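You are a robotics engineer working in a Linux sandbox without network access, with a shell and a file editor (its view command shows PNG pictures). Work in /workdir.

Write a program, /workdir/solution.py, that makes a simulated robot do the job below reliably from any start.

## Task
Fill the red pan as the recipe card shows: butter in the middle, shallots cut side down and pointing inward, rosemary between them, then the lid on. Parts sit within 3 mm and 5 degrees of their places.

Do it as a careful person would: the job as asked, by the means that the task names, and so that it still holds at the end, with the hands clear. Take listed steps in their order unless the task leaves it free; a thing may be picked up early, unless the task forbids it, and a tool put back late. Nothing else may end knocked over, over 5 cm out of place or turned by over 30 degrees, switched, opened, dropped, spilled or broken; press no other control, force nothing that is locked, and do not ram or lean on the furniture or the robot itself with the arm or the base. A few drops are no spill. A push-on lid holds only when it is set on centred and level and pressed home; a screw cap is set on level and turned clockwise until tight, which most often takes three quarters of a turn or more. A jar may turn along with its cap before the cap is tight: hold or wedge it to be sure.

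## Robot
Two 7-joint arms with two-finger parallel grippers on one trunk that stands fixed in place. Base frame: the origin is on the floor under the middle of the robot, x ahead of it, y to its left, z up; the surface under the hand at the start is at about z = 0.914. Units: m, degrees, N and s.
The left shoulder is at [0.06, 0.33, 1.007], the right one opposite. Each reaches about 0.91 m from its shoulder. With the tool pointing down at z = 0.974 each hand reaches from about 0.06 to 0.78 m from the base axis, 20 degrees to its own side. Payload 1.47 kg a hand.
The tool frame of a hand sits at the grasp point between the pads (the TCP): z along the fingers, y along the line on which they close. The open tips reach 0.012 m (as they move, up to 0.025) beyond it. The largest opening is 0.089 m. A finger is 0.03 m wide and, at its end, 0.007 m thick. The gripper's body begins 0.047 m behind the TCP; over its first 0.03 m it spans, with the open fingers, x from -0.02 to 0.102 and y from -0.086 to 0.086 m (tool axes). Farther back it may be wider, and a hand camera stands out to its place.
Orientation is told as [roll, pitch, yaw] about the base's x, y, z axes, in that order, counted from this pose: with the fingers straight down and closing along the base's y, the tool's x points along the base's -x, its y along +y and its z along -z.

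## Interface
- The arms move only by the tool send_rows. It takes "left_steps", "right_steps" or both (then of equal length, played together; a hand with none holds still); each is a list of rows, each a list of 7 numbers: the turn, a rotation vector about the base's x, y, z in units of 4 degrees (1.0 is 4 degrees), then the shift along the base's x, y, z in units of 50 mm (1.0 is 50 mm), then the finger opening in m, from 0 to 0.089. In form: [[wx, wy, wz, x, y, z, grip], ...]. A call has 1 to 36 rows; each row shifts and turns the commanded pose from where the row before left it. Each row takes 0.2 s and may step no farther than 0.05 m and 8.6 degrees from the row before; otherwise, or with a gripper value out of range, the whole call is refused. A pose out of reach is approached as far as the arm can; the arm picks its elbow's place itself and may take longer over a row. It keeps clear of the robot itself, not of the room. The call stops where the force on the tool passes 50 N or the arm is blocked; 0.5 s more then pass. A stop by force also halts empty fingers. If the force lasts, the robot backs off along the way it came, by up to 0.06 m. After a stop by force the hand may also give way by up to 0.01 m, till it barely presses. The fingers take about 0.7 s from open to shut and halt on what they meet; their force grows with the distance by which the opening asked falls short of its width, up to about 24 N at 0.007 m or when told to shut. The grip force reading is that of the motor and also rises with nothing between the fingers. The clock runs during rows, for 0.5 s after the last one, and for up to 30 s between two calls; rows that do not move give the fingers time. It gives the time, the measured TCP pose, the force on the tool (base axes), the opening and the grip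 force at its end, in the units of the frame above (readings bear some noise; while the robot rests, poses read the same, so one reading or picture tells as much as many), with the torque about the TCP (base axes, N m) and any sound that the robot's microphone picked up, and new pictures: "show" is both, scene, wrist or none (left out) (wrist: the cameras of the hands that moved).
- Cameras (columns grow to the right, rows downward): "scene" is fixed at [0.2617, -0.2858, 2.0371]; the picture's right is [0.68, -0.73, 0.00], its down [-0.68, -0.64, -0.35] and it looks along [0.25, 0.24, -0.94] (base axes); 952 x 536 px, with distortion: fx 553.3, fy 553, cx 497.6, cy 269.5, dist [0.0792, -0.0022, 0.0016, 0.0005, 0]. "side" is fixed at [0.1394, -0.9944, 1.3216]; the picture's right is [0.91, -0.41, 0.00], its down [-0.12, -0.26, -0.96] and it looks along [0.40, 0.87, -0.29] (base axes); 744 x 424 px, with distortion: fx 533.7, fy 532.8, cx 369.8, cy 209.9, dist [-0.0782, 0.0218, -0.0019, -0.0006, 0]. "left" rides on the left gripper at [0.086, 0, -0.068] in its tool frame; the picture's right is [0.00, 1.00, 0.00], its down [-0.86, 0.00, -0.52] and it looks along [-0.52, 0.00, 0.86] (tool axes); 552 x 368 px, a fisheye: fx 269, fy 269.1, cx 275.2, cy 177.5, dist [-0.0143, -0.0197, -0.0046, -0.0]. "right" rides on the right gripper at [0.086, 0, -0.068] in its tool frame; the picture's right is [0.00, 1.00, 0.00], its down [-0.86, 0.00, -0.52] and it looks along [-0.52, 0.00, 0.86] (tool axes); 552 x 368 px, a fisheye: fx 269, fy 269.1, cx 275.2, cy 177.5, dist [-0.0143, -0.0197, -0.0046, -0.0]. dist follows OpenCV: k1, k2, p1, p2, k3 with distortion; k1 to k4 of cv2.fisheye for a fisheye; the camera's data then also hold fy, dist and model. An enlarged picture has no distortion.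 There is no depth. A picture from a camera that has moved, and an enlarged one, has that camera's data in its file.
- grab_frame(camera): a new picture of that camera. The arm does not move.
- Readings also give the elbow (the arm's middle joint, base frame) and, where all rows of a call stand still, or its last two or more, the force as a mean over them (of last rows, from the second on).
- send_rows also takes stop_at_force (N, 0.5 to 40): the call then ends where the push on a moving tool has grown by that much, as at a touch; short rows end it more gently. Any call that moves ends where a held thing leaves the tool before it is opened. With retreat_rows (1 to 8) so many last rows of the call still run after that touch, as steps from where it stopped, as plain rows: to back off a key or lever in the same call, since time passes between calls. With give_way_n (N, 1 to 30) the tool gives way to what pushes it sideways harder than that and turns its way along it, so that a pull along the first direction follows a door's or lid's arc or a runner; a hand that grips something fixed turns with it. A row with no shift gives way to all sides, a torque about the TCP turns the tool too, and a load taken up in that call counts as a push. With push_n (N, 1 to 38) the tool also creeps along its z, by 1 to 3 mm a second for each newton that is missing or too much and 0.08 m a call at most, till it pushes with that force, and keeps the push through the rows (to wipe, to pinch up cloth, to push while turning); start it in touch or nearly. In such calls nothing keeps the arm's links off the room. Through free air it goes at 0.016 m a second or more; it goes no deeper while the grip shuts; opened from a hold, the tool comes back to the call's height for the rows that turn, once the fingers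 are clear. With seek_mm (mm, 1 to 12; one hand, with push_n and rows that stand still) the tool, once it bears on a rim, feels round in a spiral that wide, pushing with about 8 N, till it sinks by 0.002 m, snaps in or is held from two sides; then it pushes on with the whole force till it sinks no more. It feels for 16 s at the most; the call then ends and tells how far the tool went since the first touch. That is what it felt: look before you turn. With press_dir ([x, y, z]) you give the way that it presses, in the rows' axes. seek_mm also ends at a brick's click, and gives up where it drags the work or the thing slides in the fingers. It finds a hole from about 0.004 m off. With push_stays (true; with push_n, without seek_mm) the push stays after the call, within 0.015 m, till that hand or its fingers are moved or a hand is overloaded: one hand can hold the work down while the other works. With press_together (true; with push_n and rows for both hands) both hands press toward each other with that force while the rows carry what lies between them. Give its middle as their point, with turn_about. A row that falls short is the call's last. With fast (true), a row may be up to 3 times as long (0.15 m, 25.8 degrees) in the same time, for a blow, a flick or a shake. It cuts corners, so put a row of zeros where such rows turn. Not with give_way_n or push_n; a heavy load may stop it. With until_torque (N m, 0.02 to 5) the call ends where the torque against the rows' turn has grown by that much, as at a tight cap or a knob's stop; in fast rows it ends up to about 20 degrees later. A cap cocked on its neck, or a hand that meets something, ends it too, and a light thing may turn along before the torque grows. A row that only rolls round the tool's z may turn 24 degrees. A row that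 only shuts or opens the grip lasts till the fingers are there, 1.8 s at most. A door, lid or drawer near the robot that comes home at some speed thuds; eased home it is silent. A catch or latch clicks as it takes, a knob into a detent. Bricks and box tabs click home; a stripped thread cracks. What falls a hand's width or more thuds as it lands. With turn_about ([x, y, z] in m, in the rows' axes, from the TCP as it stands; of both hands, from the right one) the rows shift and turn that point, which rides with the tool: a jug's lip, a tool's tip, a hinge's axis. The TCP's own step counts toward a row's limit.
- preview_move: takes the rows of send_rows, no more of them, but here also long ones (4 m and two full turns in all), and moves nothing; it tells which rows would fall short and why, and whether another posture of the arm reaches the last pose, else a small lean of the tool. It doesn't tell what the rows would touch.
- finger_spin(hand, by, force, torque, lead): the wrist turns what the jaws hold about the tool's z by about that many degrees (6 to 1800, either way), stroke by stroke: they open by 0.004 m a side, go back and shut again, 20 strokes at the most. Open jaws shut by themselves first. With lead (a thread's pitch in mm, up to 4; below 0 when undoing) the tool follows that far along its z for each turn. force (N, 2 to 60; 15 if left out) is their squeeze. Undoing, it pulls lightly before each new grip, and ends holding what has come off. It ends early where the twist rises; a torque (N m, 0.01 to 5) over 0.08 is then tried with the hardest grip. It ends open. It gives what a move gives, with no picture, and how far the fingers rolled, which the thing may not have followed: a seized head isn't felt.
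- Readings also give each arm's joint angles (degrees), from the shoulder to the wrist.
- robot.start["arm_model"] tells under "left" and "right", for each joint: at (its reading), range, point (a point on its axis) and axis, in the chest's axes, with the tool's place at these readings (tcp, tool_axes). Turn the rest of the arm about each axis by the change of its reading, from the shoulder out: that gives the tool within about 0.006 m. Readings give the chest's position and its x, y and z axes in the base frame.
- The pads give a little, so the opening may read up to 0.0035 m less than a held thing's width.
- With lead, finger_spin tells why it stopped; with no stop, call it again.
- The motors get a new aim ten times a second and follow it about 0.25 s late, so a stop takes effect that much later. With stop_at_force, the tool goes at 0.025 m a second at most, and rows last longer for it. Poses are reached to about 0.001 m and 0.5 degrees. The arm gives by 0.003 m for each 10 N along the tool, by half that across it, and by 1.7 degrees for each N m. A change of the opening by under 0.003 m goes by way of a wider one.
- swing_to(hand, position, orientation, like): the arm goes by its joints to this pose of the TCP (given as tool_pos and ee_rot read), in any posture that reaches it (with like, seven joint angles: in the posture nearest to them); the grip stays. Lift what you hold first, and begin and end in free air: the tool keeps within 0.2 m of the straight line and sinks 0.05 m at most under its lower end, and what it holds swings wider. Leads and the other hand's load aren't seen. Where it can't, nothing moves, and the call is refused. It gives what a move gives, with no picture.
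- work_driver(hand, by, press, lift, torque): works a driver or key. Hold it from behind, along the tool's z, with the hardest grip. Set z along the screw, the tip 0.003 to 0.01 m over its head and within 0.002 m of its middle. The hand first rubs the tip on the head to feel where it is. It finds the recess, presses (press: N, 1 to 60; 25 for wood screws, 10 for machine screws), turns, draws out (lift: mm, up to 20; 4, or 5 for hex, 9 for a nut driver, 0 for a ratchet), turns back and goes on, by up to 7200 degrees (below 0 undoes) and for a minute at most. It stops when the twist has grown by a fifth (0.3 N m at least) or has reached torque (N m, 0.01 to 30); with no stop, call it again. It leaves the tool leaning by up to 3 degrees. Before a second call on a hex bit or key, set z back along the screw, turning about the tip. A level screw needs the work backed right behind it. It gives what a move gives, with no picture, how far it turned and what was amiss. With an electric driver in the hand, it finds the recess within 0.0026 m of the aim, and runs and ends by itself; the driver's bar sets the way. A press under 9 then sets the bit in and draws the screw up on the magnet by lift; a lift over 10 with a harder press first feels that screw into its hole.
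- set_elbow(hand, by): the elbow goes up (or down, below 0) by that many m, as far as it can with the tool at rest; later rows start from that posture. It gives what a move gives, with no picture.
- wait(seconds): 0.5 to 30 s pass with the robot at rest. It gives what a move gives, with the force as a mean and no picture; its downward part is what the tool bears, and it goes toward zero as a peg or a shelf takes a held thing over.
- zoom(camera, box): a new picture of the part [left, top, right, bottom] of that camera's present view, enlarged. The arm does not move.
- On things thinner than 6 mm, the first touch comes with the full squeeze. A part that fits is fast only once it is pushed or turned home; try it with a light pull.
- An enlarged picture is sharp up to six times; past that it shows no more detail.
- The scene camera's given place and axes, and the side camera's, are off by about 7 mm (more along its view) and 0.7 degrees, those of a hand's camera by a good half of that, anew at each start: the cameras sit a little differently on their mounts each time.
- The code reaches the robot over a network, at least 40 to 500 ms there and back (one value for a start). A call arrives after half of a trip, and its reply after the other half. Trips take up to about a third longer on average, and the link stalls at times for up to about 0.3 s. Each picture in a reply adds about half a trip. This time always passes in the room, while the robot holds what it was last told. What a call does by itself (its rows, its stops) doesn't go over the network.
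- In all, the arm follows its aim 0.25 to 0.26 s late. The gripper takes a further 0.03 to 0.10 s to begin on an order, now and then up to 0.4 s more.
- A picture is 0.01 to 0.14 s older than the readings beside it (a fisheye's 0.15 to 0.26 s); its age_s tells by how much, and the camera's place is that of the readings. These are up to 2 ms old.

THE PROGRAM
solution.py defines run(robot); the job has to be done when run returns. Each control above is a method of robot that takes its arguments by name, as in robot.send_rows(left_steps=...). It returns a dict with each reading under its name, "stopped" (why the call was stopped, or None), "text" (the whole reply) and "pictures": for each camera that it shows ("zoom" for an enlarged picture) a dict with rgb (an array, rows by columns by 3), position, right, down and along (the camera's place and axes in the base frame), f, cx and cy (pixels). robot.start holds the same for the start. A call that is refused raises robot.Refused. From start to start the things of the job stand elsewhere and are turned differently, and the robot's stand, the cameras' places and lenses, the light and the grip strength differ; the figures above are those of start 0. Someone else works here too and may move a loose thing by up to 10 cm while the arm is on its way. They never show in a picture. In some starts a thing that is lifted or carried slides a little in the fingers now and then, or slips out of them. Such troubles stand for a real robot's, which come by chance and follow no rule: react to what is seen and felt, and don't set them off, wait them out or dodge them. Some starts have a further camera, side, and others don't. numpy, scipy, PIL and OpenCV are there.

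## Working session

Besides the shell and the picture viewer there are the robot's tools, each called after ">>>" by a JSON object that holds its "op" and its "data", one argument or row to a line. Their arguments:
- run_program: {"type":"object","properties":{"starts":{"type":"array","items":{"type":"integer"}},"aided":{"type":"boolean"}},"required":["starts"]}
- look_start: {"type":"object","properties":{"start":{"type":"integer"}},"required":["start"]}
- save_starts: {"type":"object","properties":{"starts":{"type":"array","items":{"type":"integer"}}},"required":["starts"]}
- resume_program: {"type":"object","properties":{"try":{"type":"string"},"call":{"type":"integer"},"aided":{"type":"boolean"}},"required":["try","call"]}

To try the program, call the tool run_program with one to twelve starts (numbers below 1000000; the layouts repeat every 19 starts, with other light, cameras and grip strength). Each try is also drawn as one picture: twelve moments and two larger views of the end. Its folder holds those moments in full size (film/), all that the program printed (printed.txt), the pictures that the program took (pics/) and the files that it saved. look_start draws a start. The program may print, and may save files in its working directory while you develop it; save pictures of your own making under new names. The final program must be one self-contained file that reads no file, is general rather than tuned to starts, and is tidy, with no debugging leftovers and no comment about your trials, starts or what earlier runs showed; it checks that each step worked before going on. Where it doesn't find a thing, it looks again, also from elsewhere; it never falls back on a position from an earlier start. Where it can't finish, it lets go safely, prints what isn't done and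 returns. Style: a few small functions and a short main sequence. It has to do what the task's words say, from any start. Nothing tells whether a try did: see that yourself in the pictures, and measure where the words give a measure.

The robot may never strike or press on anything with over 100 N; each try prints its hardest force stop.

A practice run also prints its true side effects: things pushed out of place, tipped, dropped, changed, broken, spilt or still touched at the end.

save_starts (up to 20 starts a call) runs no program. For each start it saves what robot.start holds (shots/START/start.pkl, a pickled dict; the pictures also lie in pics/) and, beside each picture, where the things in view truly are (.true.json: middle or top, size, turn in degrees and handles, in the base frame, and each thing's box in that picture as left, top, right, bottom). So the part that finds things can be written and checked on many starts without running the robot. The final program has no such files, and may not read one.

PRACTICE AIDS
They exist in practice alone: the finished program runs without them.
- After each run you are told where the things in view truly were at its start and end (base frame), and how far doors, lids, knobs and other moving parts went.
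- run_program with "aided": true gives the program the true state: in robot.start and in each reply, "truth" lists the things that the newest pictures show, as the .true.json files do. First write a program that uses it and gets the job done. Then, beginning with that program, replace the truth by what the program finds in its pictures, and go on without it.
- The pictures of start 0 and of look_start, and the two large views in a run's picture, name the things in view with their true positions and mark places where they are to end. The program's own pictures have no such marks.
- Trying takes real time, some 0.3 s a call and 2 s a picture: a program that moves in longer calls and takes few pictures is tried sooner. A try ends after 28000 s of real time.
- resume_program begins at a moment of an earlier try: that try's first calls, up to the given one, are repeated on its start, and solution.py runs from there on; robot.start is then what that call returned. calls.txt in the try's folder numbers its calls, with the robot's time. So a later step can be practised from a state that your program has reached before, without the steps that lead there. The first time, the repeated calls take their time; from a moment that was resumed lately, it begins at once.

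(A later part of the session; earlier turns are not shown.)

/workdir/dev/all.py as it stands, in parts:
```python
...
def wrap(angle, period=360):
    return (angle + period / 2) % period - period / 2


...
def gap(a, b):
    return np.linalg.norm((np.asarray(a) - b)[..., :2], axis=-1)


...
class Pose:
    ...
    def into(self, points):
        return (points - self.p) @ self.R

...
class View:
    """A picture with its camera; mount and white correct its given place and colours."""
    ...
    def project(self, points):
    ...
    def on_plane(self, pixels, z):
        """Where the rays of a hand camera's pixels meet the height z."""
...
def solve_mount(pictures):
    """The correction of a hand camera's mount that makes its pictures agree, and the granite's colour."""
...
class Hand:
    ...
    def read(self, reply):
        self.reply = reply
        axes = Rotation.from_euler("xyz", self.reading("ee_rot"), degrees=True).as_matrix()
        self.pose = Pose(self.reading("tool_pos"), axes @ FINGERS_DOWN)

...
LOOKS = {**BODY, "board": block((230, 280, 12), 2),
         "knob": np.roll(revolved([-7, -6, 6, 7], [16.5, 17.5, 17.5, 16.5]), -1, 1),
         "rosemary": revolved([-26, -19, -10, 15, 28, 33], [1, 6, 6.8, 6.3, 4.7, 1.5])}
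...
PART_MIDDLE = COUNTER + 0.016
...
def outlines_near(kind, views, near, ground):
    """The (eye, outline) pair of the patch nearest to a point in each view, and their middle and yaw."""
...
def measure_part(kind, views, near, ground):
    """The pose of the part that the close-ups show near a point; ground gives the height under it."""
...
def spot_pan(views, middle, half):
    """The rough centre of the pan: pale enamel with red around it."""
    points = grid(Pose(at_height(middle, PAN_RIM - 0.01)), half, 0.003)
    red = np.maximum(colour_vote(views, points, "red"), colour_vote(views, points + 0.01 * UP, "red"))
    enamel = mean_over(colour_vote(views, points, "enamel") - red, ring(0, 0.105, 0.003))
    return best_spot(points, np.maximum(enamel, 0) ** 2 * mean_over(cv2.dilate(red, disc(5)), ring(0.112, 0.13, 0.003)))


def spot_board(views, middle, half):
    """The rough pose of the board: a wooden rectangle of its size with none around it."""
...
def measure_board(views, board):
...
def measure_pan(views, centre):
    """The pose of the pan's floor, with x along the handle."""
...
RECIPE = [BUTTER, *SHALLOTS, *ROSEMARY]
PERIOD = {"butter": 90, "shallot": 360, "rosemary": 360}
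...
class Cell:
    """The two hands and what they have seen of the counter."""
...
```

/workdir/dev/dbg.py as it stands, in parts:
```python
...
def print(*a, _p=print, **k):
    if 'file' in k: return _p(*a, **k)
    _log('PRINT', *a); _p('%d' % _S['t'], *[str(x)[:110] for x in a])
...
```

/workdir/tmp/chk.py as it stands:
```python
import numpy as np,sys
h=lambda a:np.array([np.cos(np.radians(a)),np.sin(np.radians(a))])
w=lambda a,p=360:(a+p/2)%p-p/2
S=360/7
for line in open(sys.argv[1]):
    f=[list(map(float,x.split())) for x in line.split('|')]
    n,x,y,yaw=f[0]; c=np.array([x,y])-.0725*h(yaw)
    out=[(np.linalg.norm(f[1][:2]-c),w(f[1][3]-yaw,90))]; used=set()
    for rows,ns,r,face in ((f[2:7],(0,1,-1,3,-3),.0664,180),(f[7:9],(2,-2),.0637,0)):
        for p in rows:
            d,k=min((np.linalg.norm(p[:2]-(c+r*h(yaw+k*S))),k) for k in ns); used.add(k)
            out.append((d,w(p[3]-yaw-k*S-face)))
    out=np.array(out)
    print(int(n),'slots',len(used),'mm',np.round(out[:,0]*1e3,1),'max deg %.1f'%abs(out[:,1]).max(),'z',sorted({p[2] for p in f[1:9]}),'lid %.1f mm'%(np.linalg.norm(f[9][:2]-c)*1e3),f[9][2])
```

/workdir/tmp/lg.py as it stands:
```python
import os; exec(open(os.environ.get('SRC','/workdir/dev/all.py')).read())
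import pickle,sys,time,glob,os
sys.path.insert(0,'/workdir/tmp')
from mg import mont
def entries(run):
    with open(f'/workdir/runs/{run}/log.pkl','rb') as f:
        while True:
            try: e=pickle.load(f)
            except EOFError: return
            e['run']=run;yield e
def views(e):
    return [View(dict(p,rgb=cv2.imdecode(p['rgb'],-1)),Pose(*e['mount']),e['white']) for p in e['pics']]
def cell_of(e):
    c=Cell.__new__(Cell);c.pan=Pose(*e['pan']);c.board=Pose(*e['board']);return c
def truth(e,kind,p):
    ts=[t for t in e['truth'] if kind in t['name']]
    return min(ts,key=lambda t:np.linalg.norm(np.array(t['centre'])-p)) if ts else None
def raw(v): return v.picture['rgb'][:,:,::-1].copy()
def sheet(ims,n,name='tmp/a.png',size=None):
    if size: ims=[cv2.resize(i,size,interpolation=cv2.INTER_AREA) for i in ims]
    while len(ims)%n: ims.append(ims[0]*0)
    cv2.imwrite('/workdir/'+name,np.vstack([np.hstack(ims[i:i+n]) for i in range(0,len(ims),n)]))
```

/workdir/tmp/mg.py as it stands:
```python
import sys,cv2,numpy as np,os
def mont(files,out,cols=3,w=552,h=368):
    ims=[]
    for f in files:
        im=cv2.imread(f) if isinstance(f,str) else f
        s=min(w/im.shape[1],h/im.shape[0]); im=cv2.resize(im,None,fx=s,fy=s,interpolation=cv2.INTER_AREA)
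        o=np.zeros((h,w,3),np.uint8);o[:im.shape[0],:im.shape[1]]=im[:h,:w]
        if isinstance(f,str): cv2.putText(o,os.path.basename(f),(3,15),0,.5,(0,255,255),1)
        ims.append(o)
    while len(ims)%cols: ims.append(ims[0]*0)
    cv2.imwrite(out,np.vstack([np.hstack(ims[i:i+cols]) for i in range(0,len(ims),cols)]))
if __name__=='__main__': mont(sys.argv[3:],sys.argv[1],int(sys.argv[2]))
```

>>> {"op": "run_program", "data": {
  "starts": [150,151,152,153,154,155,156,157,158,159,160,161]
}}

```text
start 150: the program ran to its end; ended at 1319 s after 751 calls; force stops 0; side effects: none; picture: runs/029_start150/film.png
truly, at the start (base frame, m): red enamel pan middle [0.618, -0.235, 0.939], turned -125.0 degrees; butter pat middle [0.732, 0.166, 0.934], turned 43.0 degrees; shallot half middle [0.804, 0.123, 0.923], turned -61.0 degrees; shallot half middle [0.524, 0.061, 0.935], turned 70.0 degrees; shallot half middle [0.664, 0.163, 0.935], turned -98.0 degrees; shallot half middle [0.68, 0.26, 0.923], turned -85.0 degrees; shallot half middle [0.569, 0.253, 0.923], turned 50.0 degrees; rosemary sprig middle [0.597, 0.088, 0.934], turned -79.0 degrees; rosemary sprig middle [0.509, 0.195, 0.934], turned 80.0 degrees; glass pan lid middle [0.618, -0.47, 0.94], turned -75.0 degrees
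truly, at the end (base frame, m): red enamel pan middle [0.618, -0.235, 0.939], turned -125.0 degrees; butter pat middle [0.659, -0.176, 0.927], turned -35.0 degrees; shallot half middle [0.594, -0.179, 0.928], turned 4.0 degrees; shallot half middle [0.678, -0.24, 0.928], turned 108.0 degrees; shallot half middle [0.622, -0.229, 0.928], turned 55.0 degrees; shallot half middle [0.671, -0.11, 0.928], turned -99.0 degrees; shallot half middle [0.718, -0.143, 0.928], turned -151.0 degrees; rosemary sprig middle [0.719, -0.199, 0.927], turned -22.0 degrees; rosemary sprig middle [0.618, -0.127, 0.927], turned 132.0 degrees; glass pan lid middle [0.659, -0.175, 0.983], turned -47.0 degrees
shallot: stopped in row 11 (left hand): the held thing left the tool; the commanded pose is now the measured one; looking again
Done: the pan is filled and its lid is on.

start 151: the program ran to its end; ended at 1295 s after 651 calls; force stops 0; side effects: none; picture: runs/029_start151/film.png
truly, at the start (base frame, m): red enamel pan middle [0.458, -0.2, 0.939], turned -126.0 degrees; butter pat middle [0.514, 0.226, 0.934], turned -114.0 degrees; shallot half middle [0.578, 0.144, 0.935], turned -86.0 degrees; shallot half middle [0.387, 0.297, 0.93], turned -119.0 degrees; shallot half middle [0.476, 0.128, 0.935], turned 0.0 degrees; shallot half middle [0.647, 0.191, 0.923], turned 154.0 degrees; shallot half middle [0.313, 0.161, 0.923], turned -158.0 degrees; rosemary sprig middle [0.448, 0.178, 0.934], turned -7.0 degrees; rosemary sprig middle [0.546, 0.311, 0.922], turned 47.0 degrees; glass pan lid middle [0.491, -0.394, 0.94], turned -84.0 degrees; bamboo board middle [0.48, 0.16, 0.92], turned -90.0 degrees
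truly, at the end (base frame, m): red enamel pan middle [0.458, -0.2, 0.939], turned -126.0 degrees; butter pat middle [0.499, -0.142, 0.927], turned -126.0 degrees; shallot half middle [0.46, -0.196, 0.928], turned 54.0 degrees; shallot half middle [0.511, -0.075, 0.928], turned -100.0 degrees; shallot half middle [0.517, -0.206, 0.928], turned 106.0 degrees; shallot half middle [0.559, -0.109, 0.928], turned -151.0 degrees; shallot half middle [0.434, -0.145, 0.928], turned 4.0 degrees; rosemary sprig middle [0.558, -0.166, 0.927], turned -23.0 degrees; rosemary sprig middle [0.458, -0.093, 0.927], turned 131.0 degrees; glass pan lid middle [0.5, -0.142, 0.983], turned -53.0 degrees; bamboo board middle [0.48, 0.16, 0.92], turned -90.0 degrees
shallot: the fingers shut on nothing; looking again
Done: the pan is filled and its lid is on.

start 152: the program ran to its end; ended at 1251 s after 724 calls; force stops 0; side effects: none; picture: runs/029_start152/film.png
truly, at the start (base frame, m): red enamel pan middle [0.518, -0.184, 0.939], turned -125.0 degrees; butter pat middle [0.585, 0.133, 0.934], turned 139.0 degrees; shallot half middle [0.616, 0.308, 0.929], turned 90.0 degrees; shallot half middle [0.418, 0.319, 0.923], turned -56.0 degrees; shallot half middle [0.378, 0.255, 0.931], turned 175.0 degrees; shallot half middle [0.369, 0.113, 0.929], turned -110.0 degrees; shallot half middle [0.71, 0.264, 0.923], turned -166.0 degrees; rosemary sprig middle [0.499, 0.23, 0.934], turned -88.0 degrees; rosemary sprig middle [0.712, 0.11, 0.922], turned 85.0 degrees; glass pan lid middle [0.521, -0.381, 0.94], turned -62.0 degrees; bamboo board middle [0.531, 0.173, 0.92], turned -94.0 degrees
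truly, at the end (base frame, m): red enamel pan middle [0.518, -0.184, 0.939], turned -125.0 degrees; butter pat middle [0.56, -0.125, 0.927], turned 145.0 degrees; shallot half middle [0.618, -0.093, 0.928], turned -150.0 degrees; shallot half middle [0.571, -0.06, 0.928], turned -99.0 degrees; shallot half middle [0.521, -0.179, 0.928], turned 55.0 degrees; shallot half middle [0.579, -0.189, 0.928], turned 106.0 degrees; shallot half middle [0.493, -0.129, 0.928], turned 3.0 degrees; rosemary sprig middle [0.518, -0.077, 0.927], turned 132.0 degrees; rosemary sprig middle [0.619, -0.149, 0.927], turned -22.0 degrees; glass pan lid middle [0.56, -0.125, 0.983], turned -36.0 degrees; bamboo board middle [0.531, 0.173, 0.92], turned -94.0 degrees
shallot: it slipped from the fingers; looking again
Done: the pan is filled and its lid is on.

start 153: the program ran to its end; ended at 1458 s after 741 calls; force stops 0; side effects: none; picture: runs/029_start153/film.png
truly, at the start (base frame, m): red enamel pan middle [0.418, -0.334, 0.939], turned -125.0 degrees; butter pat middle [0.379, 0.057, 0.934], turned 104.0 degrees; shallot half middle [0.466, 0.022, 0.935], turned 53.0 degrees; shallot half middle [0.481, 0.18, 0.93], turned 42.0 degrees; shallot half middle [0.627, 0.174, 0.93], turned -48.0 degrees; shallot half middle [0.322, 0.152, 0.923], turned 83.0 degrees; shallot half middle [0.385, 0.14, 0.935], turned -137.0 degrees; rosemary sprig middle [0.648, 0.028, 0.925], turned 16.0 degrees; rosemary sprig middle [0.32, 0.004, 0.922], turned -100.0 degrees; glass pan lid middle [0.391, -0.59, 0.94], turned -91.0 degrees; bamboo board middle [0.475, 0.052, 0.92], turned -92.0 degrees
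truly, at the end (base frame, m): red enamel pan middle [0.418, -0.334, 0.939], turned -125.0 degrees; butter pat middle [0.46, -0.276, 0.927], turned 55.0 degrees; shallot half middle [0.479, -0.339, 0.928], turned 107.0 degrees; shallot half middle [0.518, -0.243, 0.928], turned -150.0 degrees; shallot half middle [0.471, -0.209, 0.928], turned -99.0 degrees; shallot half middle [0.394, -0.279, 0.928], turned 4.0 degrees; shallot half middle [0.421, -0.329, 0.928], turned 56.0 degrees; rosemary sprig middle [0.519, -0.299, 0.927], turned -22.0 degrees; rosemary sprig middle [0.417, -0.228, 0.927], turned 132.0 degrees; glass pan lid middle [0.461, -0.275, 0.983], turned -45.0 degrees; recipe card middle [0.709, -0.503, 1.047], turned -88.0 degrees
shallot: stopped in row 3 (left hand): the held thing left the tool; the commanded pose is now the measured one; looking again
shallot: stopped in row 9 (left hand): the held thing left the tool; the commanded pose is now the measured one; looking again
shallot: the shallot slipped from the fingers; looking again
Done: the pan is filled and its lid is on.

start 154: the program ran to its end; ended at 1296 s after 792 calls; force stops 0; side effects: none; picture: runs/029_start154/film.png
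truly, at the start (base frame, m): red enamel pan middle [0.568, -0.235, 0.939], turned -125.0 degrees; butter pat middle [0.534, 0.047, 0.934], turned 77.0 degrees; shallot half middle [0.726, 0.197, 0.934], turned 150.0 degrees; shallot half middle [0.601, 0.264, 0.923], turned 85.0 degrees; shallot half middle [0.682, 0.07, 0.935], turned -132.0 degrees; shallot half middle [0.418, 0.082, 0.929], turned -132.0 degrees; shallot half middle [0.603, 0.075, 0.935], turned 56.0 degrees; rosemary sprig middle [0.42, 0.207, 0.928], turned 37.0 degrees; rosemary sprig middle [0.493, 0.25, 0.922], turned 29.0 degrees; glass pan lid middle [0.582, -0.422, 0.94], turned -82.0 degrees; bamboo board middle [0.58, 0.11, 0.92], turned -90.0 degrees
truly, at the end (base frame, m): red enamel pan middle [0.568, -0.235, 0.939], turned -125.0 degrees; butter pat middle [0.61, -0.175, 0.927], turned 55.0 degrees; shallot half middle [0.668, -0.143, 0.928], turned -151.0 degrees; shallot half middle [0.62, -0.109, 0.928], turned -100.0 degrees; shallot half middle [0.572, -0.229, 0.928], turned 55.0 degrees; shallot half middle [0.543, -0.179, 0.928], turned 4.0 degrees; shallot half middle [0.629, -0.239, 0.928], turned 107.0 degrees; rosemary sprig middle [0.668, -0.199, 0.927], turned -22.0 degrees; rosemary sprig middle [0.567, -0.127, 0.927], turned 132.0 degrees; glass pan lid middle [0.609, -0.175, 0.983], turned -57.0 degrees
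Done: the pan is filled and its lid is on.

start 155: the program ran to its end; ended at 1027 s after 590 calls; force stops 0; side effects: none; picture: runs/029_start155/film.png
truly, at the start (base frame, m): red enamel pan middle [0.509, -0.297, 0.939], turned -124.0 degrees; butter pat middle [0.541, 0.039, 0.934], turned 37.0 degrees; shallot half middle [0.727, 0.15, 0.935], turned -31.0 degrees; shallot half middle [0.763, 0.048, 0.93], turned -154.0 degrees; shallot half middle [0.592, 0.184, 0.935], turned 153.0 degrees; shallot half middle [0.68, 0.222, 0.931], turned -138.0 degrees; shallot half middle [0.631, 0.05, 0.935], turned -122.0 degrees; rosemary sprig middle [0.655, -0.001, 0.934], turned 3.0 degrees; rosemary sprig middle [0.386, 0.196, 0.922], turned 8.0 degrees; glass pan lid middle [0.526, -0.539, 0.94], turned -82.0 degrees; bamboo board middle [0.602, 0.086, 0.92], turned -86.0 degrees
truly, at the end (base frame, m): red enamel pan middle [0.509, -0.297, 0.939], turned -124.0 degrees; butter pat middle [0.55, -0.237, 0.927], turned -34.0 degrees; shallot half middle [0.608, -0.204, 0.928], turned -150.0 degrees; shallot half middle [0.57, -0.3, 0.928], turned 107.0 degrees; shallot half middle [0.483, -0.244, 0.928], turned 5.0 degrees; shallot half middle [0.559, -0.171, 0.928], turned -98.0 degrees; shallot half middle [0.512, -0.292, 0.928], turned 56.0 degrees; rosemary sprig middle [0.609, -0.26, 0.927], turned -21.0 degrees; rosemary sprig middle [0.507, -0.19, 0.927], turned 133.0 degrees; glass pan lid middle [0.55, -0.237, 0.983], turned -47.0 degrees
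rosemary: no free rosemary is in view; looking again
Done: the pan is filled and its lid is on.

start 156: the program ran to its end; ended at 945 s after 565 calls; force stops 0; side effects: none; picture: runs/029_start156/film.png
truly, at the start (base frame, m): red enamel pan middle [0.518, -0.284, 0.939], turned -125.0 degrees; butter pat middle [0.631, 0.144, 0.934], turned -61.0 degrees; shallot half middle [0.529, 0.212, 0.935], turned -179.0 degrees; shallot half middle [0.661, 0.201, 0.935], turned -160.0 degrees; shallot half middle [0.561, 0.092, 0.935], turned 22.0 degrees; shallot half middle [0.351, 0.155, 0.923], turned -44.0 degrees; shallot half middle [0.462, 0.143, 0.935], turned -13.0 degrees; rosemary sprig middle [0.714, 0.032, 0.922], turned -149.0 degrees; rosemary sprig middle [0.414, 0.038, 0.934], turned 87.0 degrees; glass pan lid middle [0.48, -0.511, 0.94], turned -88.0 degrees; bamboo board middle [0.522, 0.098, 0.92], turned -88.0 degrees
truly, at the end (base frame, m): red enamel pan middle [0.518, -0.284, 0.939], turned -125.0 degrees; butter pat middle [0.56, -0.226, 0.927], turned -35.0 degrees; shallot half middle [0.57, -0.16, 0.928], turned -99.0 degrees; shallot half middle [0.618, -0.193, 0.928], turned -151.0 degrees; shallot half middle [0.579, -0.289, 0.928], turned 106.0 degrees; shallot half middle [0.493, -0.229, 0.928], turned 4.0 degrees; shallot half middle [0.522, -0.28, 0.928], turned 55.0 degrees; rosemary sprig middle [0.619, -0.249, 0.927], turned -22.0 degrees; rosemary sprig middle [0.517, -0.179, 0.927], turned 132.0 degrees; glass pan lid middle [0.559, -0.226, 0.983], turned -52.0 degrees
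Done: the pan is filled and its lid is on.

start 157: the program ran to its end; ended at 1110 s after 686 calls; force stops 0; side effects: none; picture: runs/029_start157/film.png
truly, at the start (base frame, m): red enamel pan middle [0.568, -0.284, 0.939], turned -125.0 degrees; butter pat middle [0.446, 0.04, 0.934], turned -33.0 degrees; shallot half middle [0.609, -0.016, 0.935], turned -5.0 degrees; shallot half middle [0.407, 0.117, 0.923], turned 136.0 degrees; shallot half middle [0.632, 0.101, 0.935], turned 53.0 degrees; shallot half middle [0.763, 0.093, 0.923], turned -87.0 degrees; shallot half middle [0.522, 0.09, 0.935], turned -150.0 degrees; rosemary sprig middle [0.494, 0.208, 0.922], turned 122.0 degrees; rosemary sprig middle [0.57, 0.205, 0.922], turned -160.0 degrees; glass pan lid middle [0.553, -0.51, 0.94], turned -93.0 degrees; bamboo board middle [0.58, 0.06, 0.92], turned -90.0 degrees
truly, at the end (base frame, m): red enamel pan middle [0.568, -0.284, 0.939], turned -125.0 degrees; butter pat middle [0.611, -0.226, 0.927], turned -35.0 degrees; shallot half middle [0.629, -0.289, 0.928], turned 106.0 degrees; shallot half middle [0.622, -0.159, 0.928], turned -99.0 degrees; shallot half middle [0.544, -0.228, 0.928], turned 4.0 degrees; shallot half middle [0.668, -0.193, 0.928], turned -150.0 degrees; shallot half middle [0.572, -0.28, 0.928], turned 55.0 degrees; rosemary sprig middle [0.567, -0.178, 0.927], turned 132.0 degrees; rosemary sprig middle [0.669, -0.25, 0.927], turned -22.0 degrees; glass pan lid middle [0.61, -0.224, 0.983], turned -62.0 degrees
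shallot: the fingers shut on nothing; looking again
Done: the pan is filled and its lid is on.

start 158: the program ran to its end; ended at 1302 s after 677 calls; force stops 0; side effects: none; picture: runs/029_start158/film.png
truly, at the start (base frame, m): red enamel pan middle [0.467, -0.139, 0.939], turned -121.0 degrees; butter pat middle [0.357, 0.162, 0.934], turned 67.0 degrees; shallot half middle [0.447, 0.13, 0.935], turned -16.0 degrees; shallot half middle [0.638, 0.16, 0.93], turned -126.0 degrees; shallot half middle [0.39, 0.364, 0.923], turned -26.0 degrees; shallot half middle [0.683, 0.233, 0.923], turned 23.0 degrees; shallot half middle [0.48, 0.364, 0.923], turned 173.0 degrees; rosemary sprig middle [0.317, 0.222, 0.928], turned -167.0 degrees; rosemary sprig middle [0.543, 0.164, 0.934], turned 166.0 degrees; glass pan lid middle [0.499, -0.391, 0.94], turned -94.0 degrees; bamboo board middle [0.48, 0.21, 0.92], turned -90.0 degrees
truly, at the end (base frame, m): red enamel pan middle [0.467, -0.139, 0.939], turned -121.0 degrees; butter pat middle [0.504, -0.077, 0.927], turned 58.0 degrees; shallot half middle [0.527, -0.139, 0.928], turned 110.0 degrees; shallot half middle [0.47, -0.134, 0.928], turned 59.0 degrees; shallot half middle [0.51, -0.01, 0.928], turned -95.0 degrees; shallot half middle [0.437, -0.086, 0.928], turned 8.0 degrees; shallot half middle [0.558, -0.041, 0.928], turned -147.0 degrees; rosemary sprig middle [0.457, -0.032, 0.927], turned 136.0 degrees; rosemary sprig middle [0.565, -0.098, 0.927], turned -18.0 degrees; glass pan lid middle [0.503, -0.077, 0.983], turned -56.0 degrees; bamboo board middle [0.48, 0.21, 0.92], turned -90.0 degrees
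Done: the pan is filled and its lid is on.

start 159: the program ran to its end; ended at 3442 s after 1620 calls; force stops 0; side effects: none; picture: runs/029_start159/film.png
truly, at the start (base frame, m): red enamel pan middle [0.745, -0.234, 0.939], turned -79.0 degrees; butter pat middle [0.527, 0.156, 0.934], turned -112.0 degrees; shallot half middle [0.46, 0.195, 0.935], turned 139.0 degrees; shallot half middle [0.583, 0.123, 0.935], turned 41.0 degrees; shallot half middle [0.516, 0.275, 0.923], turned -68.0 degrees; shallot half middle [0.304, 0.058, 0.923], turned -116.0 degrees; shallot half middle [0.664, 0.151, 0.923], turned 33.0 degrees; rosemary sprig middle [0.422, 0.159, 0.932], turned 159.0 degrees; rosemary sprig middle [0.415, -0.068, 0.922], turned 135.0 degrees; glass pan lid middle [0.892, -0.405, 0.94], turned -32.0 degrees; bamboo board middle [0.502, 0.067, 0.92], turned -43.0 degrees
truly, at the end (base frame, m): red enamel pan middle [0.745, -0.234, 0.939], turned -79.0 degrees; butter pat middle [0.731, -0.163, 0.927], turned -169.0 degrees; shallot half middle [0.748, -0.099, 0.928], turned -105.0 degrees; shallot half middle [0.743, -0.229, 0.928], turned 101.0 degrees; shallot half middle [0.691, -0.109, 0.928], turned -53.0 degrees; shallot half middle [0.688, -0.214, 0.928], turned 49.0 degrees; shallot half middle [0.789, -0.194, 0.928], turned 152.0 degrees; rosemary sprig middle [0.667, -0.16, 0.927], turned 178.0 degrees; rosemary sprig middle [0.79, -0.138, 0.927], turned 23.0 degrees; glass pan lid middle [0.731, -0.164, 0.983], turned -13.0 degrees
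butter: the fingers shut on nothing; looking again
shallot: stopped in row 14 (right hand): the held thing left the tool; the commanded pose is now the measured one; looking again
shallot: stopped in row 17 (left hand): the held thing left the tool; the commanded pose is now the measured one; looking again
shallot: stopped in row 13 (left hand): the held thing left the tool; the commanded pose is now the measured one; looking again
shallot: stopped in row 18 (right hand): the held thing left the tool; the commanded pose is now the measured one; looking again
shallot: stopped in row 9 (right hand): the held thing left the tool; the commanded pose is now the measured one; looking again
Done: the pan is filled and its lid is on.

start 160: the program ran to its end; ended at 1034 s after 617 calls; force stops 0; side effects: none; picture: runs/029_start160/film.png
truly, at the start (base frame, m): red enamel pan middle [0.418, -0.234, 0.939], turned -125.0 degrees; butter pat middle [0.27, 0.184, 0.928], turned -166.0 degrees; shallot half middle [0.516, 0.264, 0.923], turned 2.0 degrees; shallot half middle [0.275, 0.107, 0.929], turned -91.0 degrees; shallot half middle [0.449, 0.135, 0.935], turned -112.0 degrees; shallot half middle [0.606, 0.135, 0.923], turned 94.0 degrees; shallot half middle [0.628, 0.058, 0.923], turned 39.0 degrees; rosemary sprig middle [0.396, 0.252, 0.926], turned 59.0 degrees; rosemary sprig middle [0.333, 0.127, 0.934], turned -82.0 degrees; glass pan lid middle [0.422, -0.431, 0.94], turned -95.0 degrees; bamboo board middle [0.43, 0.11, 0.92], turned -90.0 degrees
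truly, at the end (base frame, m): red enamel pan middle [0.418, -0.234, 0.939], turned -125.0 degrees; butter pat middle [0.46, -0.176, 0.927], turned -125.0 degrees; shallot half middle [0.47, -0.111, 0.928], turned -99.0 degrees; shallot half middle [0.422, -0.231, 0.928], turned 55.0 degrees; shallot half middle [0.394, -0.18, 0.928], turned 2.0 degrees; shallot half middle [0.518, -0.144, 0.928], turned -151.0 degrees; shallot half middle [0.479, -0.24, 0.928], turned 106.0 degrees; rosemary sprig middle [0.417, -0.129, 0.927], turned 132.0 degrees; rosemary sprig middle [0.519, -0.199, 0.927], turned -22.0 degrees; glass pan lid middle [0.459, -0.177, 0.983], turned -59.0 degrees; recipe card middle [0.699, -0.425, 1.047], turned -90.0 degrees; bamboo board middle [0.43, 0.11, 0.92], turned -90.0 degrees
Done: the pan is filled and its lid is on.

start 161: the program ran to its end; ended at 976 s after 570 calls; force stops 0; side effects: none; picture: runs/029_start161/film.png
truly, at the start (base frame, m): red enamel pan middle [0.518, -0.234, 0.939], turned -125.0 degrees; butter pat middle [0.428, 0.242, 0.928], turned -78.0 degrees; shallot half middle [0.639, 0.144, 0.935], turned 93.0 degrees; shallot half middle [0.518, 0.262, 0.923], turned -18.0 degrees; shallot half middle [0.399, 0.123, 0.935], turned -15.0 degrees; shallot half middle [0.58, 0.051, 0.935], turned 100.0 degrees; shallot half middle [0.497, 0.174, 0.935], turned -30.0 degrees; rosemary sprig middle [0.619, 0.243, 0.929], turned -98.0 degrees; rosemary sprig middle [0.654, 0.047, 0.934], turned 143.0 degrees; glass pan lid middle [0.477, -0.458, 0.94], turned -89.0 degrees; bamboo board middle [0.53, 0.11, 0.92], turned -90.0 degrees
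truly, at the end (base frame, m): red enamel pan middle [0.518, -0.234, 0.939], turned -125.0 degrees; butter pat middle [0.559, -0.176, 0.927], turned 145.0 degrees; shallot half middle [0.493, -0.179, 0.928], turned 4.0 degrees; shallot half middle [0.572, -0.11, 0.928], turned -100.0 degrees; shallot half middle [0.521, -0.23, 0.928], turned 55.0 degrees; shallot half middle [0.578, -0.24, 0.928], turned 106.0 degrees; shallot half middle [0.619, -0.143, 0.928], turned -151.0 degrees; rosemary sprig middle [0.517, -0.128, 0.927], turned 132.0 degrees; rosemary sprig middle [0.62, -0.2, 0.927], turned -23.0 degrees; glass pan lid middle [0.561, -0.174, 0.983], turned -55.0 degrees
Done: the pan is filled and its lid is on.
```

```bash
cd /workdir; cat > tmp/ends4.txt <<'E'
150 0.618 -0.235 -125|0.659 -0.176 0.927 -35|0.594 -0.179 0.928 4|0.678 -0.24 0.928 108|0.622 -0.229 0.928 55|0.671 -0.11 0.928 -99|0.718 -0.143 0.928 -151|0.719 -0.199 0.927 -22|0.618 -0.127 0.927 132|0.659 -0.175 0.983
151 0.458 -0.2 -126|0.499 -0.142 0.927 -126|0.46 -0.196 0.928 54|0.511 -0.075 0.928 -100|0.517 -0.206 0.928 106|0.559 -0.109 0.928 -151|0.434 -0.145 0.928 4|0.558 -0.166 0.927 -23|0.458 -0.093 0.927 131|0.5 -0.142 0.983
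152 0.518 -0.184 -125|0.56 -0.125 0.927 145|0.618 -0.093 0.928 -150|0.571 -0.06 0.928 -99|0.521 -0.179 0.928 55|0.579 -0.189 0.928 106|0.493 -0.129 0.928 3|0.518 -0.077 0.927 132|0.619 -0.149 0.927 -22|0.56 -0.125 0.983
153 0.418 -0.334 -125|0.46 -0.276 0.927 55|0.479 -0.339 0.928 107|0.518 -0.243 0.928 -150|0.471 -0.209 0.928 -99|0.394 -0.279 0.928 4|0.421 -0.329 0.928 56|0.519 -0.299 0.927 -22|0.417 -0.228 0.927 132|0.461 -0.275 0.983
154 0.568 -0.235 -125|0.61 -0.175 0.927 55|0.668 -0.143 0.928 -151|0.62 -0.109 0.928 -100|0.572 -0.229 0.928 55|0.543 -0.179 0.928 4|0.629 -0.239 0.928 107|0.668 -0.199 0.927 -22|0.567 -0.127 0.927 132|0.609 -0.175 0.983
155 0.509 -0.297 -124|0.55 -0.237 0.927 -34|0.608 -0.204 0.928 -150|0.57 -0.3 0.928 107|0.483 -0.244 0.928 5|0.559 -0.171 0.928 -98|0.512 -0.292 0.928 56|0.609 -0.26 0.927 -21|0.507 -0.19 0.927 133|0.55 -0.237 0.983
156 0.518 -0.284 -125|0.56 -0.226 0.927 -35|0.57 -0.16 0.928 -99|0.618 -0.193 0.928 -151|0.579 -0.289 0.928 106|0.493 -0.229 0.928 4|0.522 -0.28 0.928 55|0.619 -0.249 0.927 -22|0.517 -0.179 0.927 132|0.559 -0.226 0.983
157 0.568 -0.284 -125|0.611 -0.226 0.927 -35|0.629 -0.289 0.928 106|0.622 -0.159 0.928 -99|0.544 -0.228 0.928 4|0.668 -0.193 0.928 -150|0.572 -0.28 0.928 55|0.567 -0.178 0.927 132|0.669 -0.25 0.927 -22|0.61 -0.224 0.983
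158 0.467 -0.139 -121|0.504 -0.077 0.927 58|0.527 -0.139 0.928 110|0.47 -0.134 0.928 59|0.51 -0.01 0.928 -95|0.437 -0.086 0.928 8|0.558 -0.041 0.928 -147|0.457 -0.032 0.927 136|0.565 -0.098 0.927 -18|0.503 -0.077 0.983
159 0.745 -0.234 -79|0.731 -0.163 0.927 -169|0.748 -0.099 0.928 -105|0.743 -0.229 0.928 101|0.691 -0.109 0.928 -53|0.688 -0.214 0.928 49|0.789 -0.194 0.928 152|0.667 -0.16 0.927 178|0.79 -0.138 0.927 23|0.731 -0.164 0.983
160 0.418 -0.234 -125|0.46 -0.176 0.927 -125|0.47 -0.111 0.928 -99|0.422 -0.231 0.928 55|0.394 -0.18 0.928 2|0.518 -0.144 0.928 -151|0.479 -0.24 0.928 106|0.417 -0.129 0.927 132|0.519 -0.199 0.927 -22|0.459 -0.177 0.983
161 0.518 -0.234 -125|0.559 -0.176 0.927 145|0.493 -0.179 0.928 4|0.572 -0.11 0.928 -100|0.521 -0.23 0.928 55|0.578 -0.24 0.928 106|0.619 -0.143 0.928 -151|0.517 -0.128 0.927 132|0.62 -0.2 0.927 -23|0.561 -0.174 0.983
E
python tmp/chk.py tmp/ends4.txt; cat runs/029_start159/printed.txt | cut -c1-200; awk '{print $3}' runs/029_start159/calls.txt | sort | uniq -c
```

```text
150 slots 7 mm [0.7 1.  0.8 1.1 0.7 0.5 0.7 1.8] max deg 1.6 z [0.927, 0.928] lid 0.8 mm 0.983
151 slots 7 mm [1.7 1.8 1.8 1.4 0.9 0.7 1.2 0.8] max deg 1.4 z [0.927, 0.928] lid 0.9 mm 0.983
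152 slots 7 mm [0.6 1.  1.2 0.5 0.9 0.4 1.2 0.6] max deg 0.7 z [0.927, 0.928] lid 0.6 mm 0.983
153 slots 7 mm [1.4 0.9 1.  0.7 0.7 0.5 0.6 0.6] max deg 1.0 z [0.927, 0.928] lid 1.5 mm 0.983
154 slots 7 mm [0.7 0.5 1.1 1.1 0.8 0.7 0.9 1.4] max deg 0.7 z [0.927, 0.928] lid 0.8 mm 0.983
155 slots 7 mm [0.5 1.3 0.6 1.8 0.2 0.4 0.1 1.1] max deg 0.4 z [0.927, 0.928] lid 0.5 mm 0.983
156 slots 7 mm [1.4 1.  1.  0.9 0.4 1.1 0.6 1.6] max deg 0.4 z [0.927, 0.928] lid 1.5 mm 0.983
157 slots 7 mm [2.  0.9 1.7 1.  1.  1.1 0.6 1.4] max deg 0.7 z [0.927, 0.928] lid 0.7 mm 0.983
158 slots 7 mm [0.4 0.5 0.3 0.9 1.6 1.9 1.6 1.3] max deg 1.0 z [0.927, 0.928] lid 1.3 mm 0.983
159 slots 7 mm [0.2 0.4 1.3 0.8 0.6 1.1 0.9 1.1] max deg 0.9 z [0.927, 0.928] lid 1.2 mm 0.983
160 slots 7 mm [1.4 1.9 2.1 1.4 1.9 1.8 1.6 0.6] max deg 1.6 z [0.927, 0.928] lid 2.5 mm 0.983
161 slots 7 mm [1.5 0.4 1.9 1.1 1.7 1.7 0.6 2. ] max deg 0.9 z [0.927, 0.928] lid 1.5 mm 0.983
butter: the fingers shut on nothing; looking again
shallot: stopped in row 14 (right hand): the held thing left the tool; the commanded pose is now the measured one; looking again
shallot: stopped in row 17 (left hand): the held thing left the tool; the commanded pose is now the measured one; looking again
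shallot: stopped in row 13 (left hand): the held thing left the tool; the commanded pose is now the measured one; looking again
shallot: stopped in row 18 (right hand): the held thing left the tool; the commanded pose is now the measured one; looking again
shallot: stopped in row 9 (right hand): the held thing left the tool; the commanded pose is now the measured one; looking again
Done: the pan is filled and its lid is on.
   1620 s
```

View /workdir/runs/029_start159/film.png

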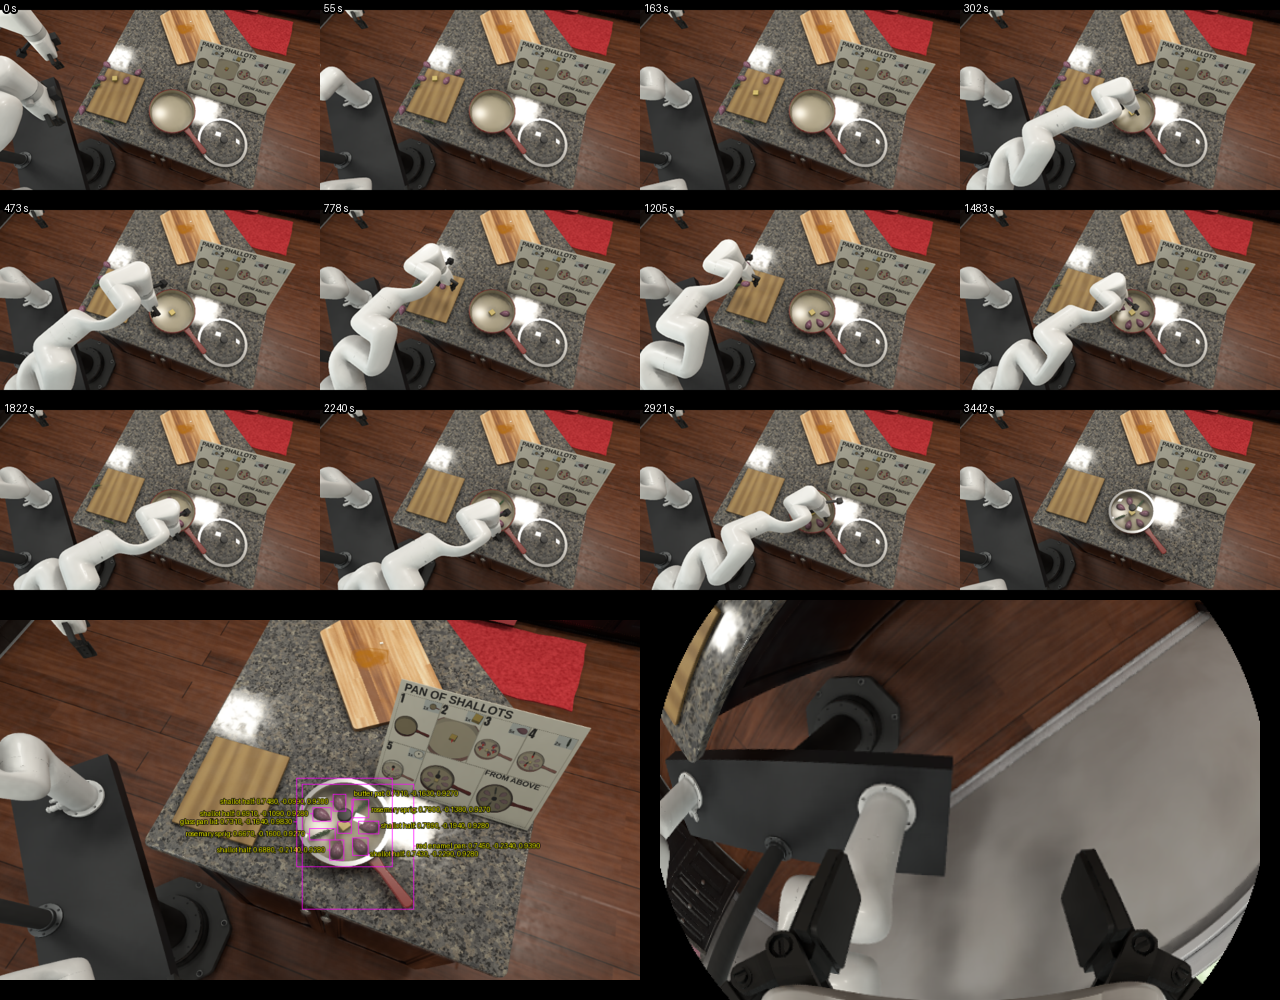

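```bash
cd /workdir; ls runs/029_start159/pics | wc -l; ls runs/029_start159/pics | sed -n 1,12p; grep -c zoom runs/029_start159/calls.txt; awk '$4=="preview_move"{printf "%s:%s ",$1,$2}' runs/029_start159/calls.txt; echo; ls runs/029_start159/pics | grep zoom | grep png | tr '\n' ' ' | cut -c1-1500; cat runs/029_start159/pics/$(ls runs/029_start159/pics | grep zoom | grep json | tail -1)
```

```text
918
000_left.json
000_left.png
000_right.json
000_right.png
000_scene.json
000_scene.png
000_side.json
000_side.png
007_scene.json
007_scene.png
008_right.json
008_right.png
188
37:129.9 83:262.1 118:328.7 147:389.9 194:527.9 223:587.8 258:655.9 303:791.5 327:844.5 363:915.4 391:978.2 418:1028.6 449:1087.7 492:1218.4 521:1276.8 548:1328.3 582:1389.5 611:1446.4 654:1526.2 678:1573.2 748:1692.7 772:1740.9 846:1866.5 875:1927.9 906:1991.4 933:2046.5 968:2112.3 996:2167.9 1041:2246.1 1086:2381.2 1125:2452.8 1152:2504.6 1228:2632.6 1255:2684.8 1280:2734.8 1307:2786.2 1335:2841.2 1359:2889.0 1387:2943.3 1412:2993.3 1440:3047.6 
045_zoom.png 048_zoom.png 1015_zoom.png 1018_zoom.png 101_zoom.png 1021_zoom.png 1024_zoom.png 104_zoom.png 1052_zoom.png 1055_zoom.png 1079_zoom.png 1082_zoom.png 1085_zoom.png 1088_zoom.png 1091_zoom.png 1094_zoom.png 1097_zoom.png 1101_zoom.png 1144_zoom.png 1147_zoom.png 1171_zoom.png 1174_zoom.png 1177_zoom.png 1180_zoom.png 1183_zoom.png 1186_zoom.png 1210_zoom.png 1214_zoom.png 1239_zoom.png 1242_zoom.png 1245_zoom.png 1248_zoom.png 1251_zoom.png 1254_zoom.png 1257_zoom.png 1260_zoom.png 1263_zoom.png 1266_zoom.png 1269_zoom.png 1272_zoom.png 1275_zoom.png 1278_zoom.png 1281_zoom.png 1284_zoom.png 1287_zoom.png 1290_zoom.png 1315_zoom.png 1318_zoom.png 131_zoom.png 1340_zoom.png 1343_zoom.png 134_zoom.png 1368_zoom.png 1371_zoom.png 1396_zoom.png 1399_zoom.png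 140_zoom.png 1420_zoom.png 1423_zoom.png 143_zoom.png 1449_zoom.png 1452_zoom.png 1474_zoom.png 1477_zoom.png 1502_zoom.png 1505_zoom.png 1548_zoom.png 1551_zoom.png 1554_zoom.png 1557_zoom.png 1560_zoom.png 1563_zoom.png 1566_zoom.png 1569_zoom.png 1572_zoom.png 1575_zoom.png 1578_zoom.png 1581_zoom.png 1584_zoom.png 1587_zoom.png 1591_zoom.png 1594_zoom.png 1597_zoom.png 1600_zoom.png 1603_zoom.png 1606_zoom.png 1609_zoom.png 1612_zoom.png 1615_zoom.png 1618_zoom.png 1631_zoom.png 1634_zoom.png 1659_zoom.png 1662_zoom.png 1684_zoom.png 1687_zoom.png 172_zoom.png 175_zoom.png 222_zoom.png 225_zoom.png 255_zoom.png 258_zoom.png 283_zoom.png 286_zoom.png 292_zoom.png 295_zoom.png 338_zoom.png 341_zoom.png 365_zoom
{"position": [0.5086, 0.1432, 1.1024], "right": [0.6701, -0.7422, 0.0052], "down": [-0.6356, -0.5702, 0.5205], "along": [-0.3833, -0.352, -0.8539], "f": 627.1, "cx": 31.8, "cy": 466.8, "age_s": 0.207}
```

```bash
cd /workdir; python - <<'E'
import glob,cv2,numpy as np,os
fs=sorted(glob.glob('runs/029_start159/pics/*_zoom.png'),key=lambda f:int(os.path.basename(f).split('_')[0]))
fs=[f for f in fs if 850<int(os.path.basename(f).split('_')[0])<1560][::2]
ims=[]
for f in fs:
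    im=cv2.resize(cv2.imread(f),(200,200),interpolation=cv2.INTER_AREA); cv2.putText(im,os.path.basename(f).split('_')[0],(3,16),0,.6,(0,255,255),2); ims.append(im)
n=9
while len(ims)%n: ims.append(ims[0]*0)
cv2.imwrite('tmp/a.png',np.vstack([np.hstack(ims[i:i+n]) for i in range(0,len(ims),n)]))
E
```

```text
(no output)
```

View /workdir/tmp/a.png

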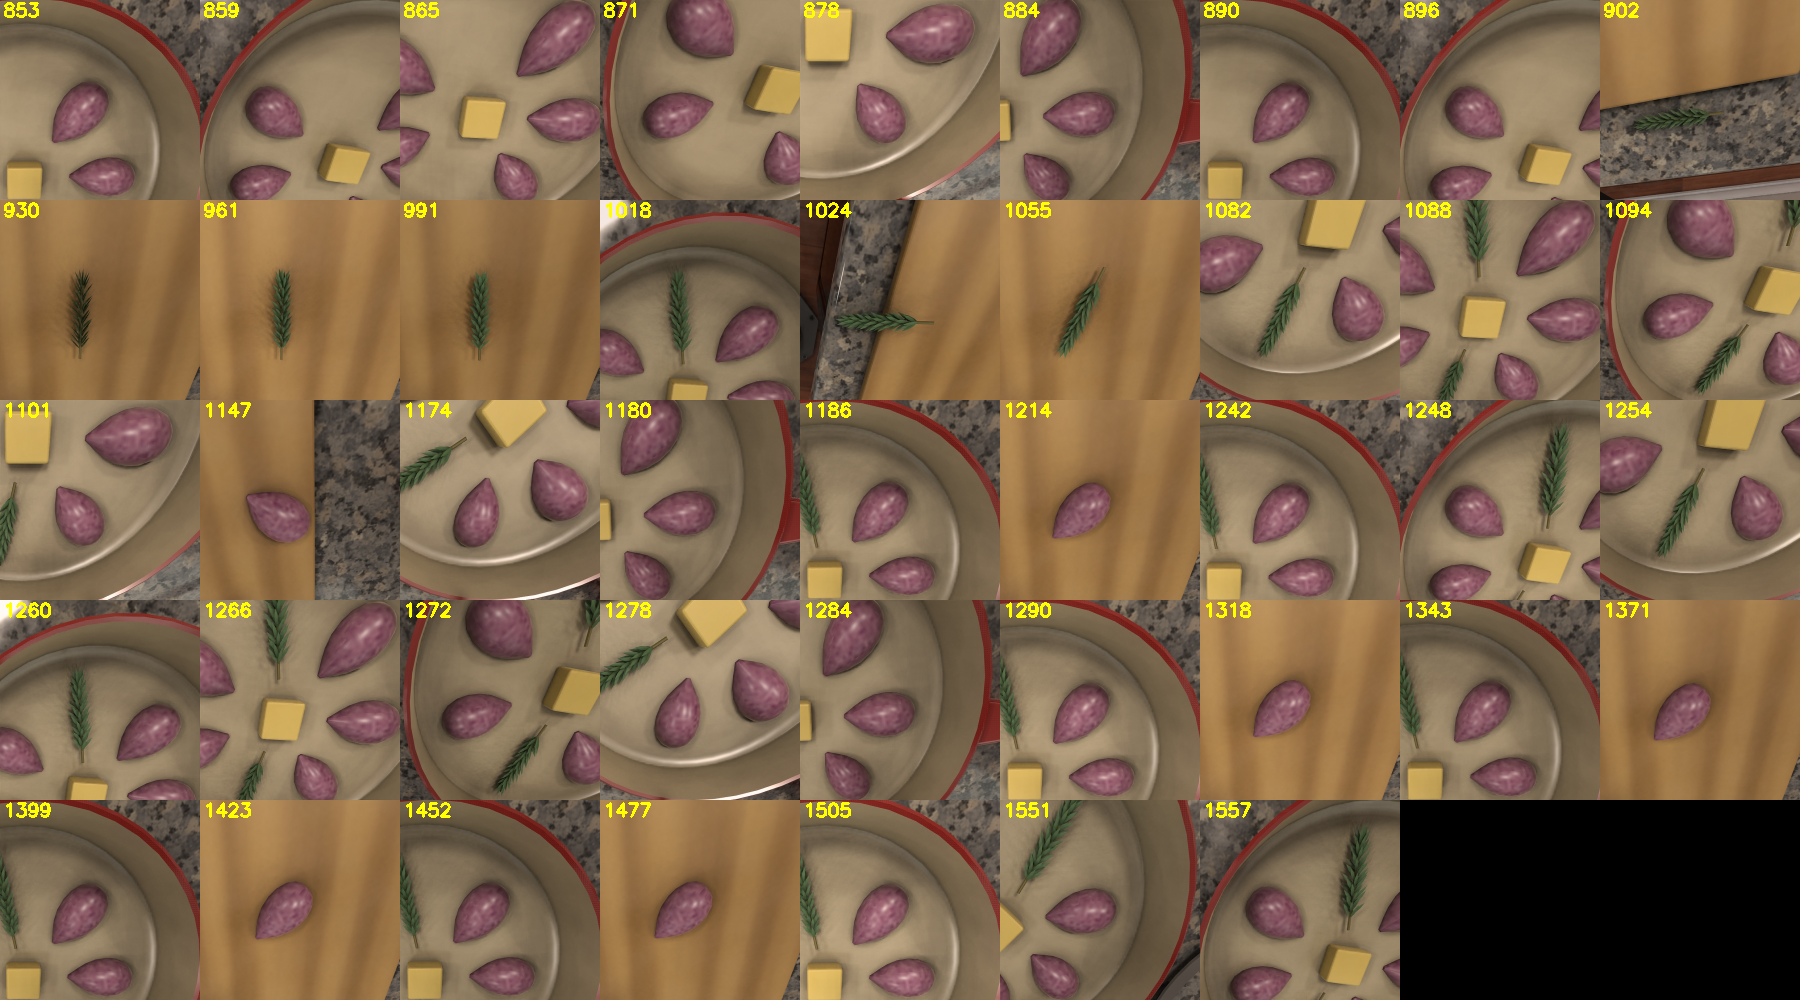

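```bash
cd /workdir; ls runs/029_start159/pics | grep png | sort -n | head -30 | tr '\n' ' '; cat runs/029_start159/pics/008_right.json; cat > tmp/rp.py <<'E'
# replay looks of a clean run from its pics folder
exec(open('/workdir/tmp/lg.py').read())
import json
def pics(run):
    out=[]
    for f in sorted(glob.glob(f'/workdir/runs/{run}/pics/*.png'),key=lambda f:int(os.path.basename(f).split('_')[0])):
        n,cam=os.path.basename(f)[:-4].split('_'); out.append((int(n),cam,f))
    return out
def load(f):
    d=json.load(open(f[:-4]+'.json')); d['rgb']=cv2.imread(f)[:,:,::-1].copy(); return d
def setup(run):
    P=pics(run); cal={}; sw={}
    for hand in ('left','right'):
        fs=[f for n,c,f in P if c==hand and n>0][1:6]
        ps=[load(f) for f in fs]; cal[hand]=solve_mount(ps); sw[hand]=[View(p,*cal[hand]) for p in ps]
    c=Cell.__new__(Cell)
    c.board=measure_board(sw['left'],spot_board(sw['left'],np.mean([v.pose.p for v in sw['left']],0),.35)[0])
    c.pan=measure_pan(sw['right'],spot_pan(sw['right'],np.mean([v.pose.p for v in sw['right']],0),.3)[0])
    looks={}
    zs=[i for i,(n,cam,f) in enumerate(P) if cam=='zoom']
    for a,b in zip(zs[::2],zs[1::2]):
        hand=P[a-1][1]; looks[P[b][0]]=(hand,[P[i][2] for i in (a-1,b-1,a,b)])
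    def look(n):
        hand,fs=looks[n]; vs=[View(load(f),*cal[hand]) for f in fs]
        near=np.mean([v.on_plane(np.array([v.rgb.shape[1::-1]])/2,PART_MIDDLE)[0] for v in vs[2:]],0)
        return vs,near
    return c,looks,look
if __name__=='__main__':
    c,looks,look=setup(sys.argv[1]); k=sys.argv[2]; ims=[]; print(c.pan.p,c.pan.yaw)
    for n in map(int,sys.argv[3:]):
        vs,near=look(n); pose=measure_part(k,vs[2:],near,c.ground)
        g=min((c.pan@s.pose for s in RECIPE if s.kind==k),key=lambda g:gap(g.p,pose.p))
        print(n,np.round(g.into(pose.p)*1e3,1),'yaw %.1f tilt %.1f'%(wrap(pose.yaw-g.yaw,PERIOD[k]),pose.tilt))
        for v,(eye,o) in zip(vs[2:],outlines_near(k,vs[2:],near,c.ground)[0]):
            im=raw(v); cv2.polylines(im,[cv2.convexHull(np.int32(v.project(pose.out(LOOKS[k]))))],True,(255,255,0),1)
            for p in v.project(o): cv2.circle(im,tuple(np.int32(p)),1,(0,0,255),-1)
            x,y=np.int32(v.project(pose.p)); ims.append(cv2.getRectSubPix(im,(220,220),(int(x),int(y))))
    sheet(ims,4,size=(440,440))
E
OMP_NUM_THREADS=1 python tmp/rp.py 029_start159 shallot 890 1101 1186 1242 1290 1343 1399 1452 1505
```

```text
000_left.png 000_right.png 000_scene.png 000_side.png 007_scene.png 008_right.png 009_left.png 010_side.png 013_left.png 015_left.png 018_left.png 021_left.png 023_left.png 030_right.png 033_right.png 035_right.png 038_right.png 041_right.png 044_right.png 045_zoom.png 047_right.png 048_zoom.png 073_left.png 076_left.png 078_left.png 080_left.png 083_left.png 088_right.png 090_right.png 092_right.png {"position": [0.4176, -0.4513, 1.2449], "right": [0.0784, -0.9969, -0.0032], "down": [-0.8533, -0.0688, 0.5169], "along": [-0.5155, -0.0378, -0.856], "f": 269.0, "cx": 275.2, "cy": 177.5, "fy": 269.1, "dist": [-0.0143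, -0.0197, -0.0046, -0.0], "model": "fisheye", "age_s": 0.188}[ 0.7317193  -0.16252431  0.919     ] -79.34719908190891
890 [ 0.9 -3.6 -2.4] yaw 0.2 tilt 23.4
1101 [-1.4 -0.2  0. ] yaw 0.2 tilt 0.0
1186 [ 0.9 -3.7 -2.4] yaw -0.0 tilt 24.2
1242 [-0.3 -3.2 -2.5] yaw -0.4 tilt 28.4
1290 [-0.1 -3.4 -2.9] yaw -0.3 tilt 29.6
1343 [-0.2 -3.5 -2.9] yaw 0.4 tilt 28.4
1399 [ 0.3 -3.2 -2.8] yaw 0.2 tilt 29.2
1452 [0.3 0.7 0. ] yaw 1.1 tilt 0.0
1505 [ 1.  -3.6 -2.8] yaw 0.0 tilt 29.3
```

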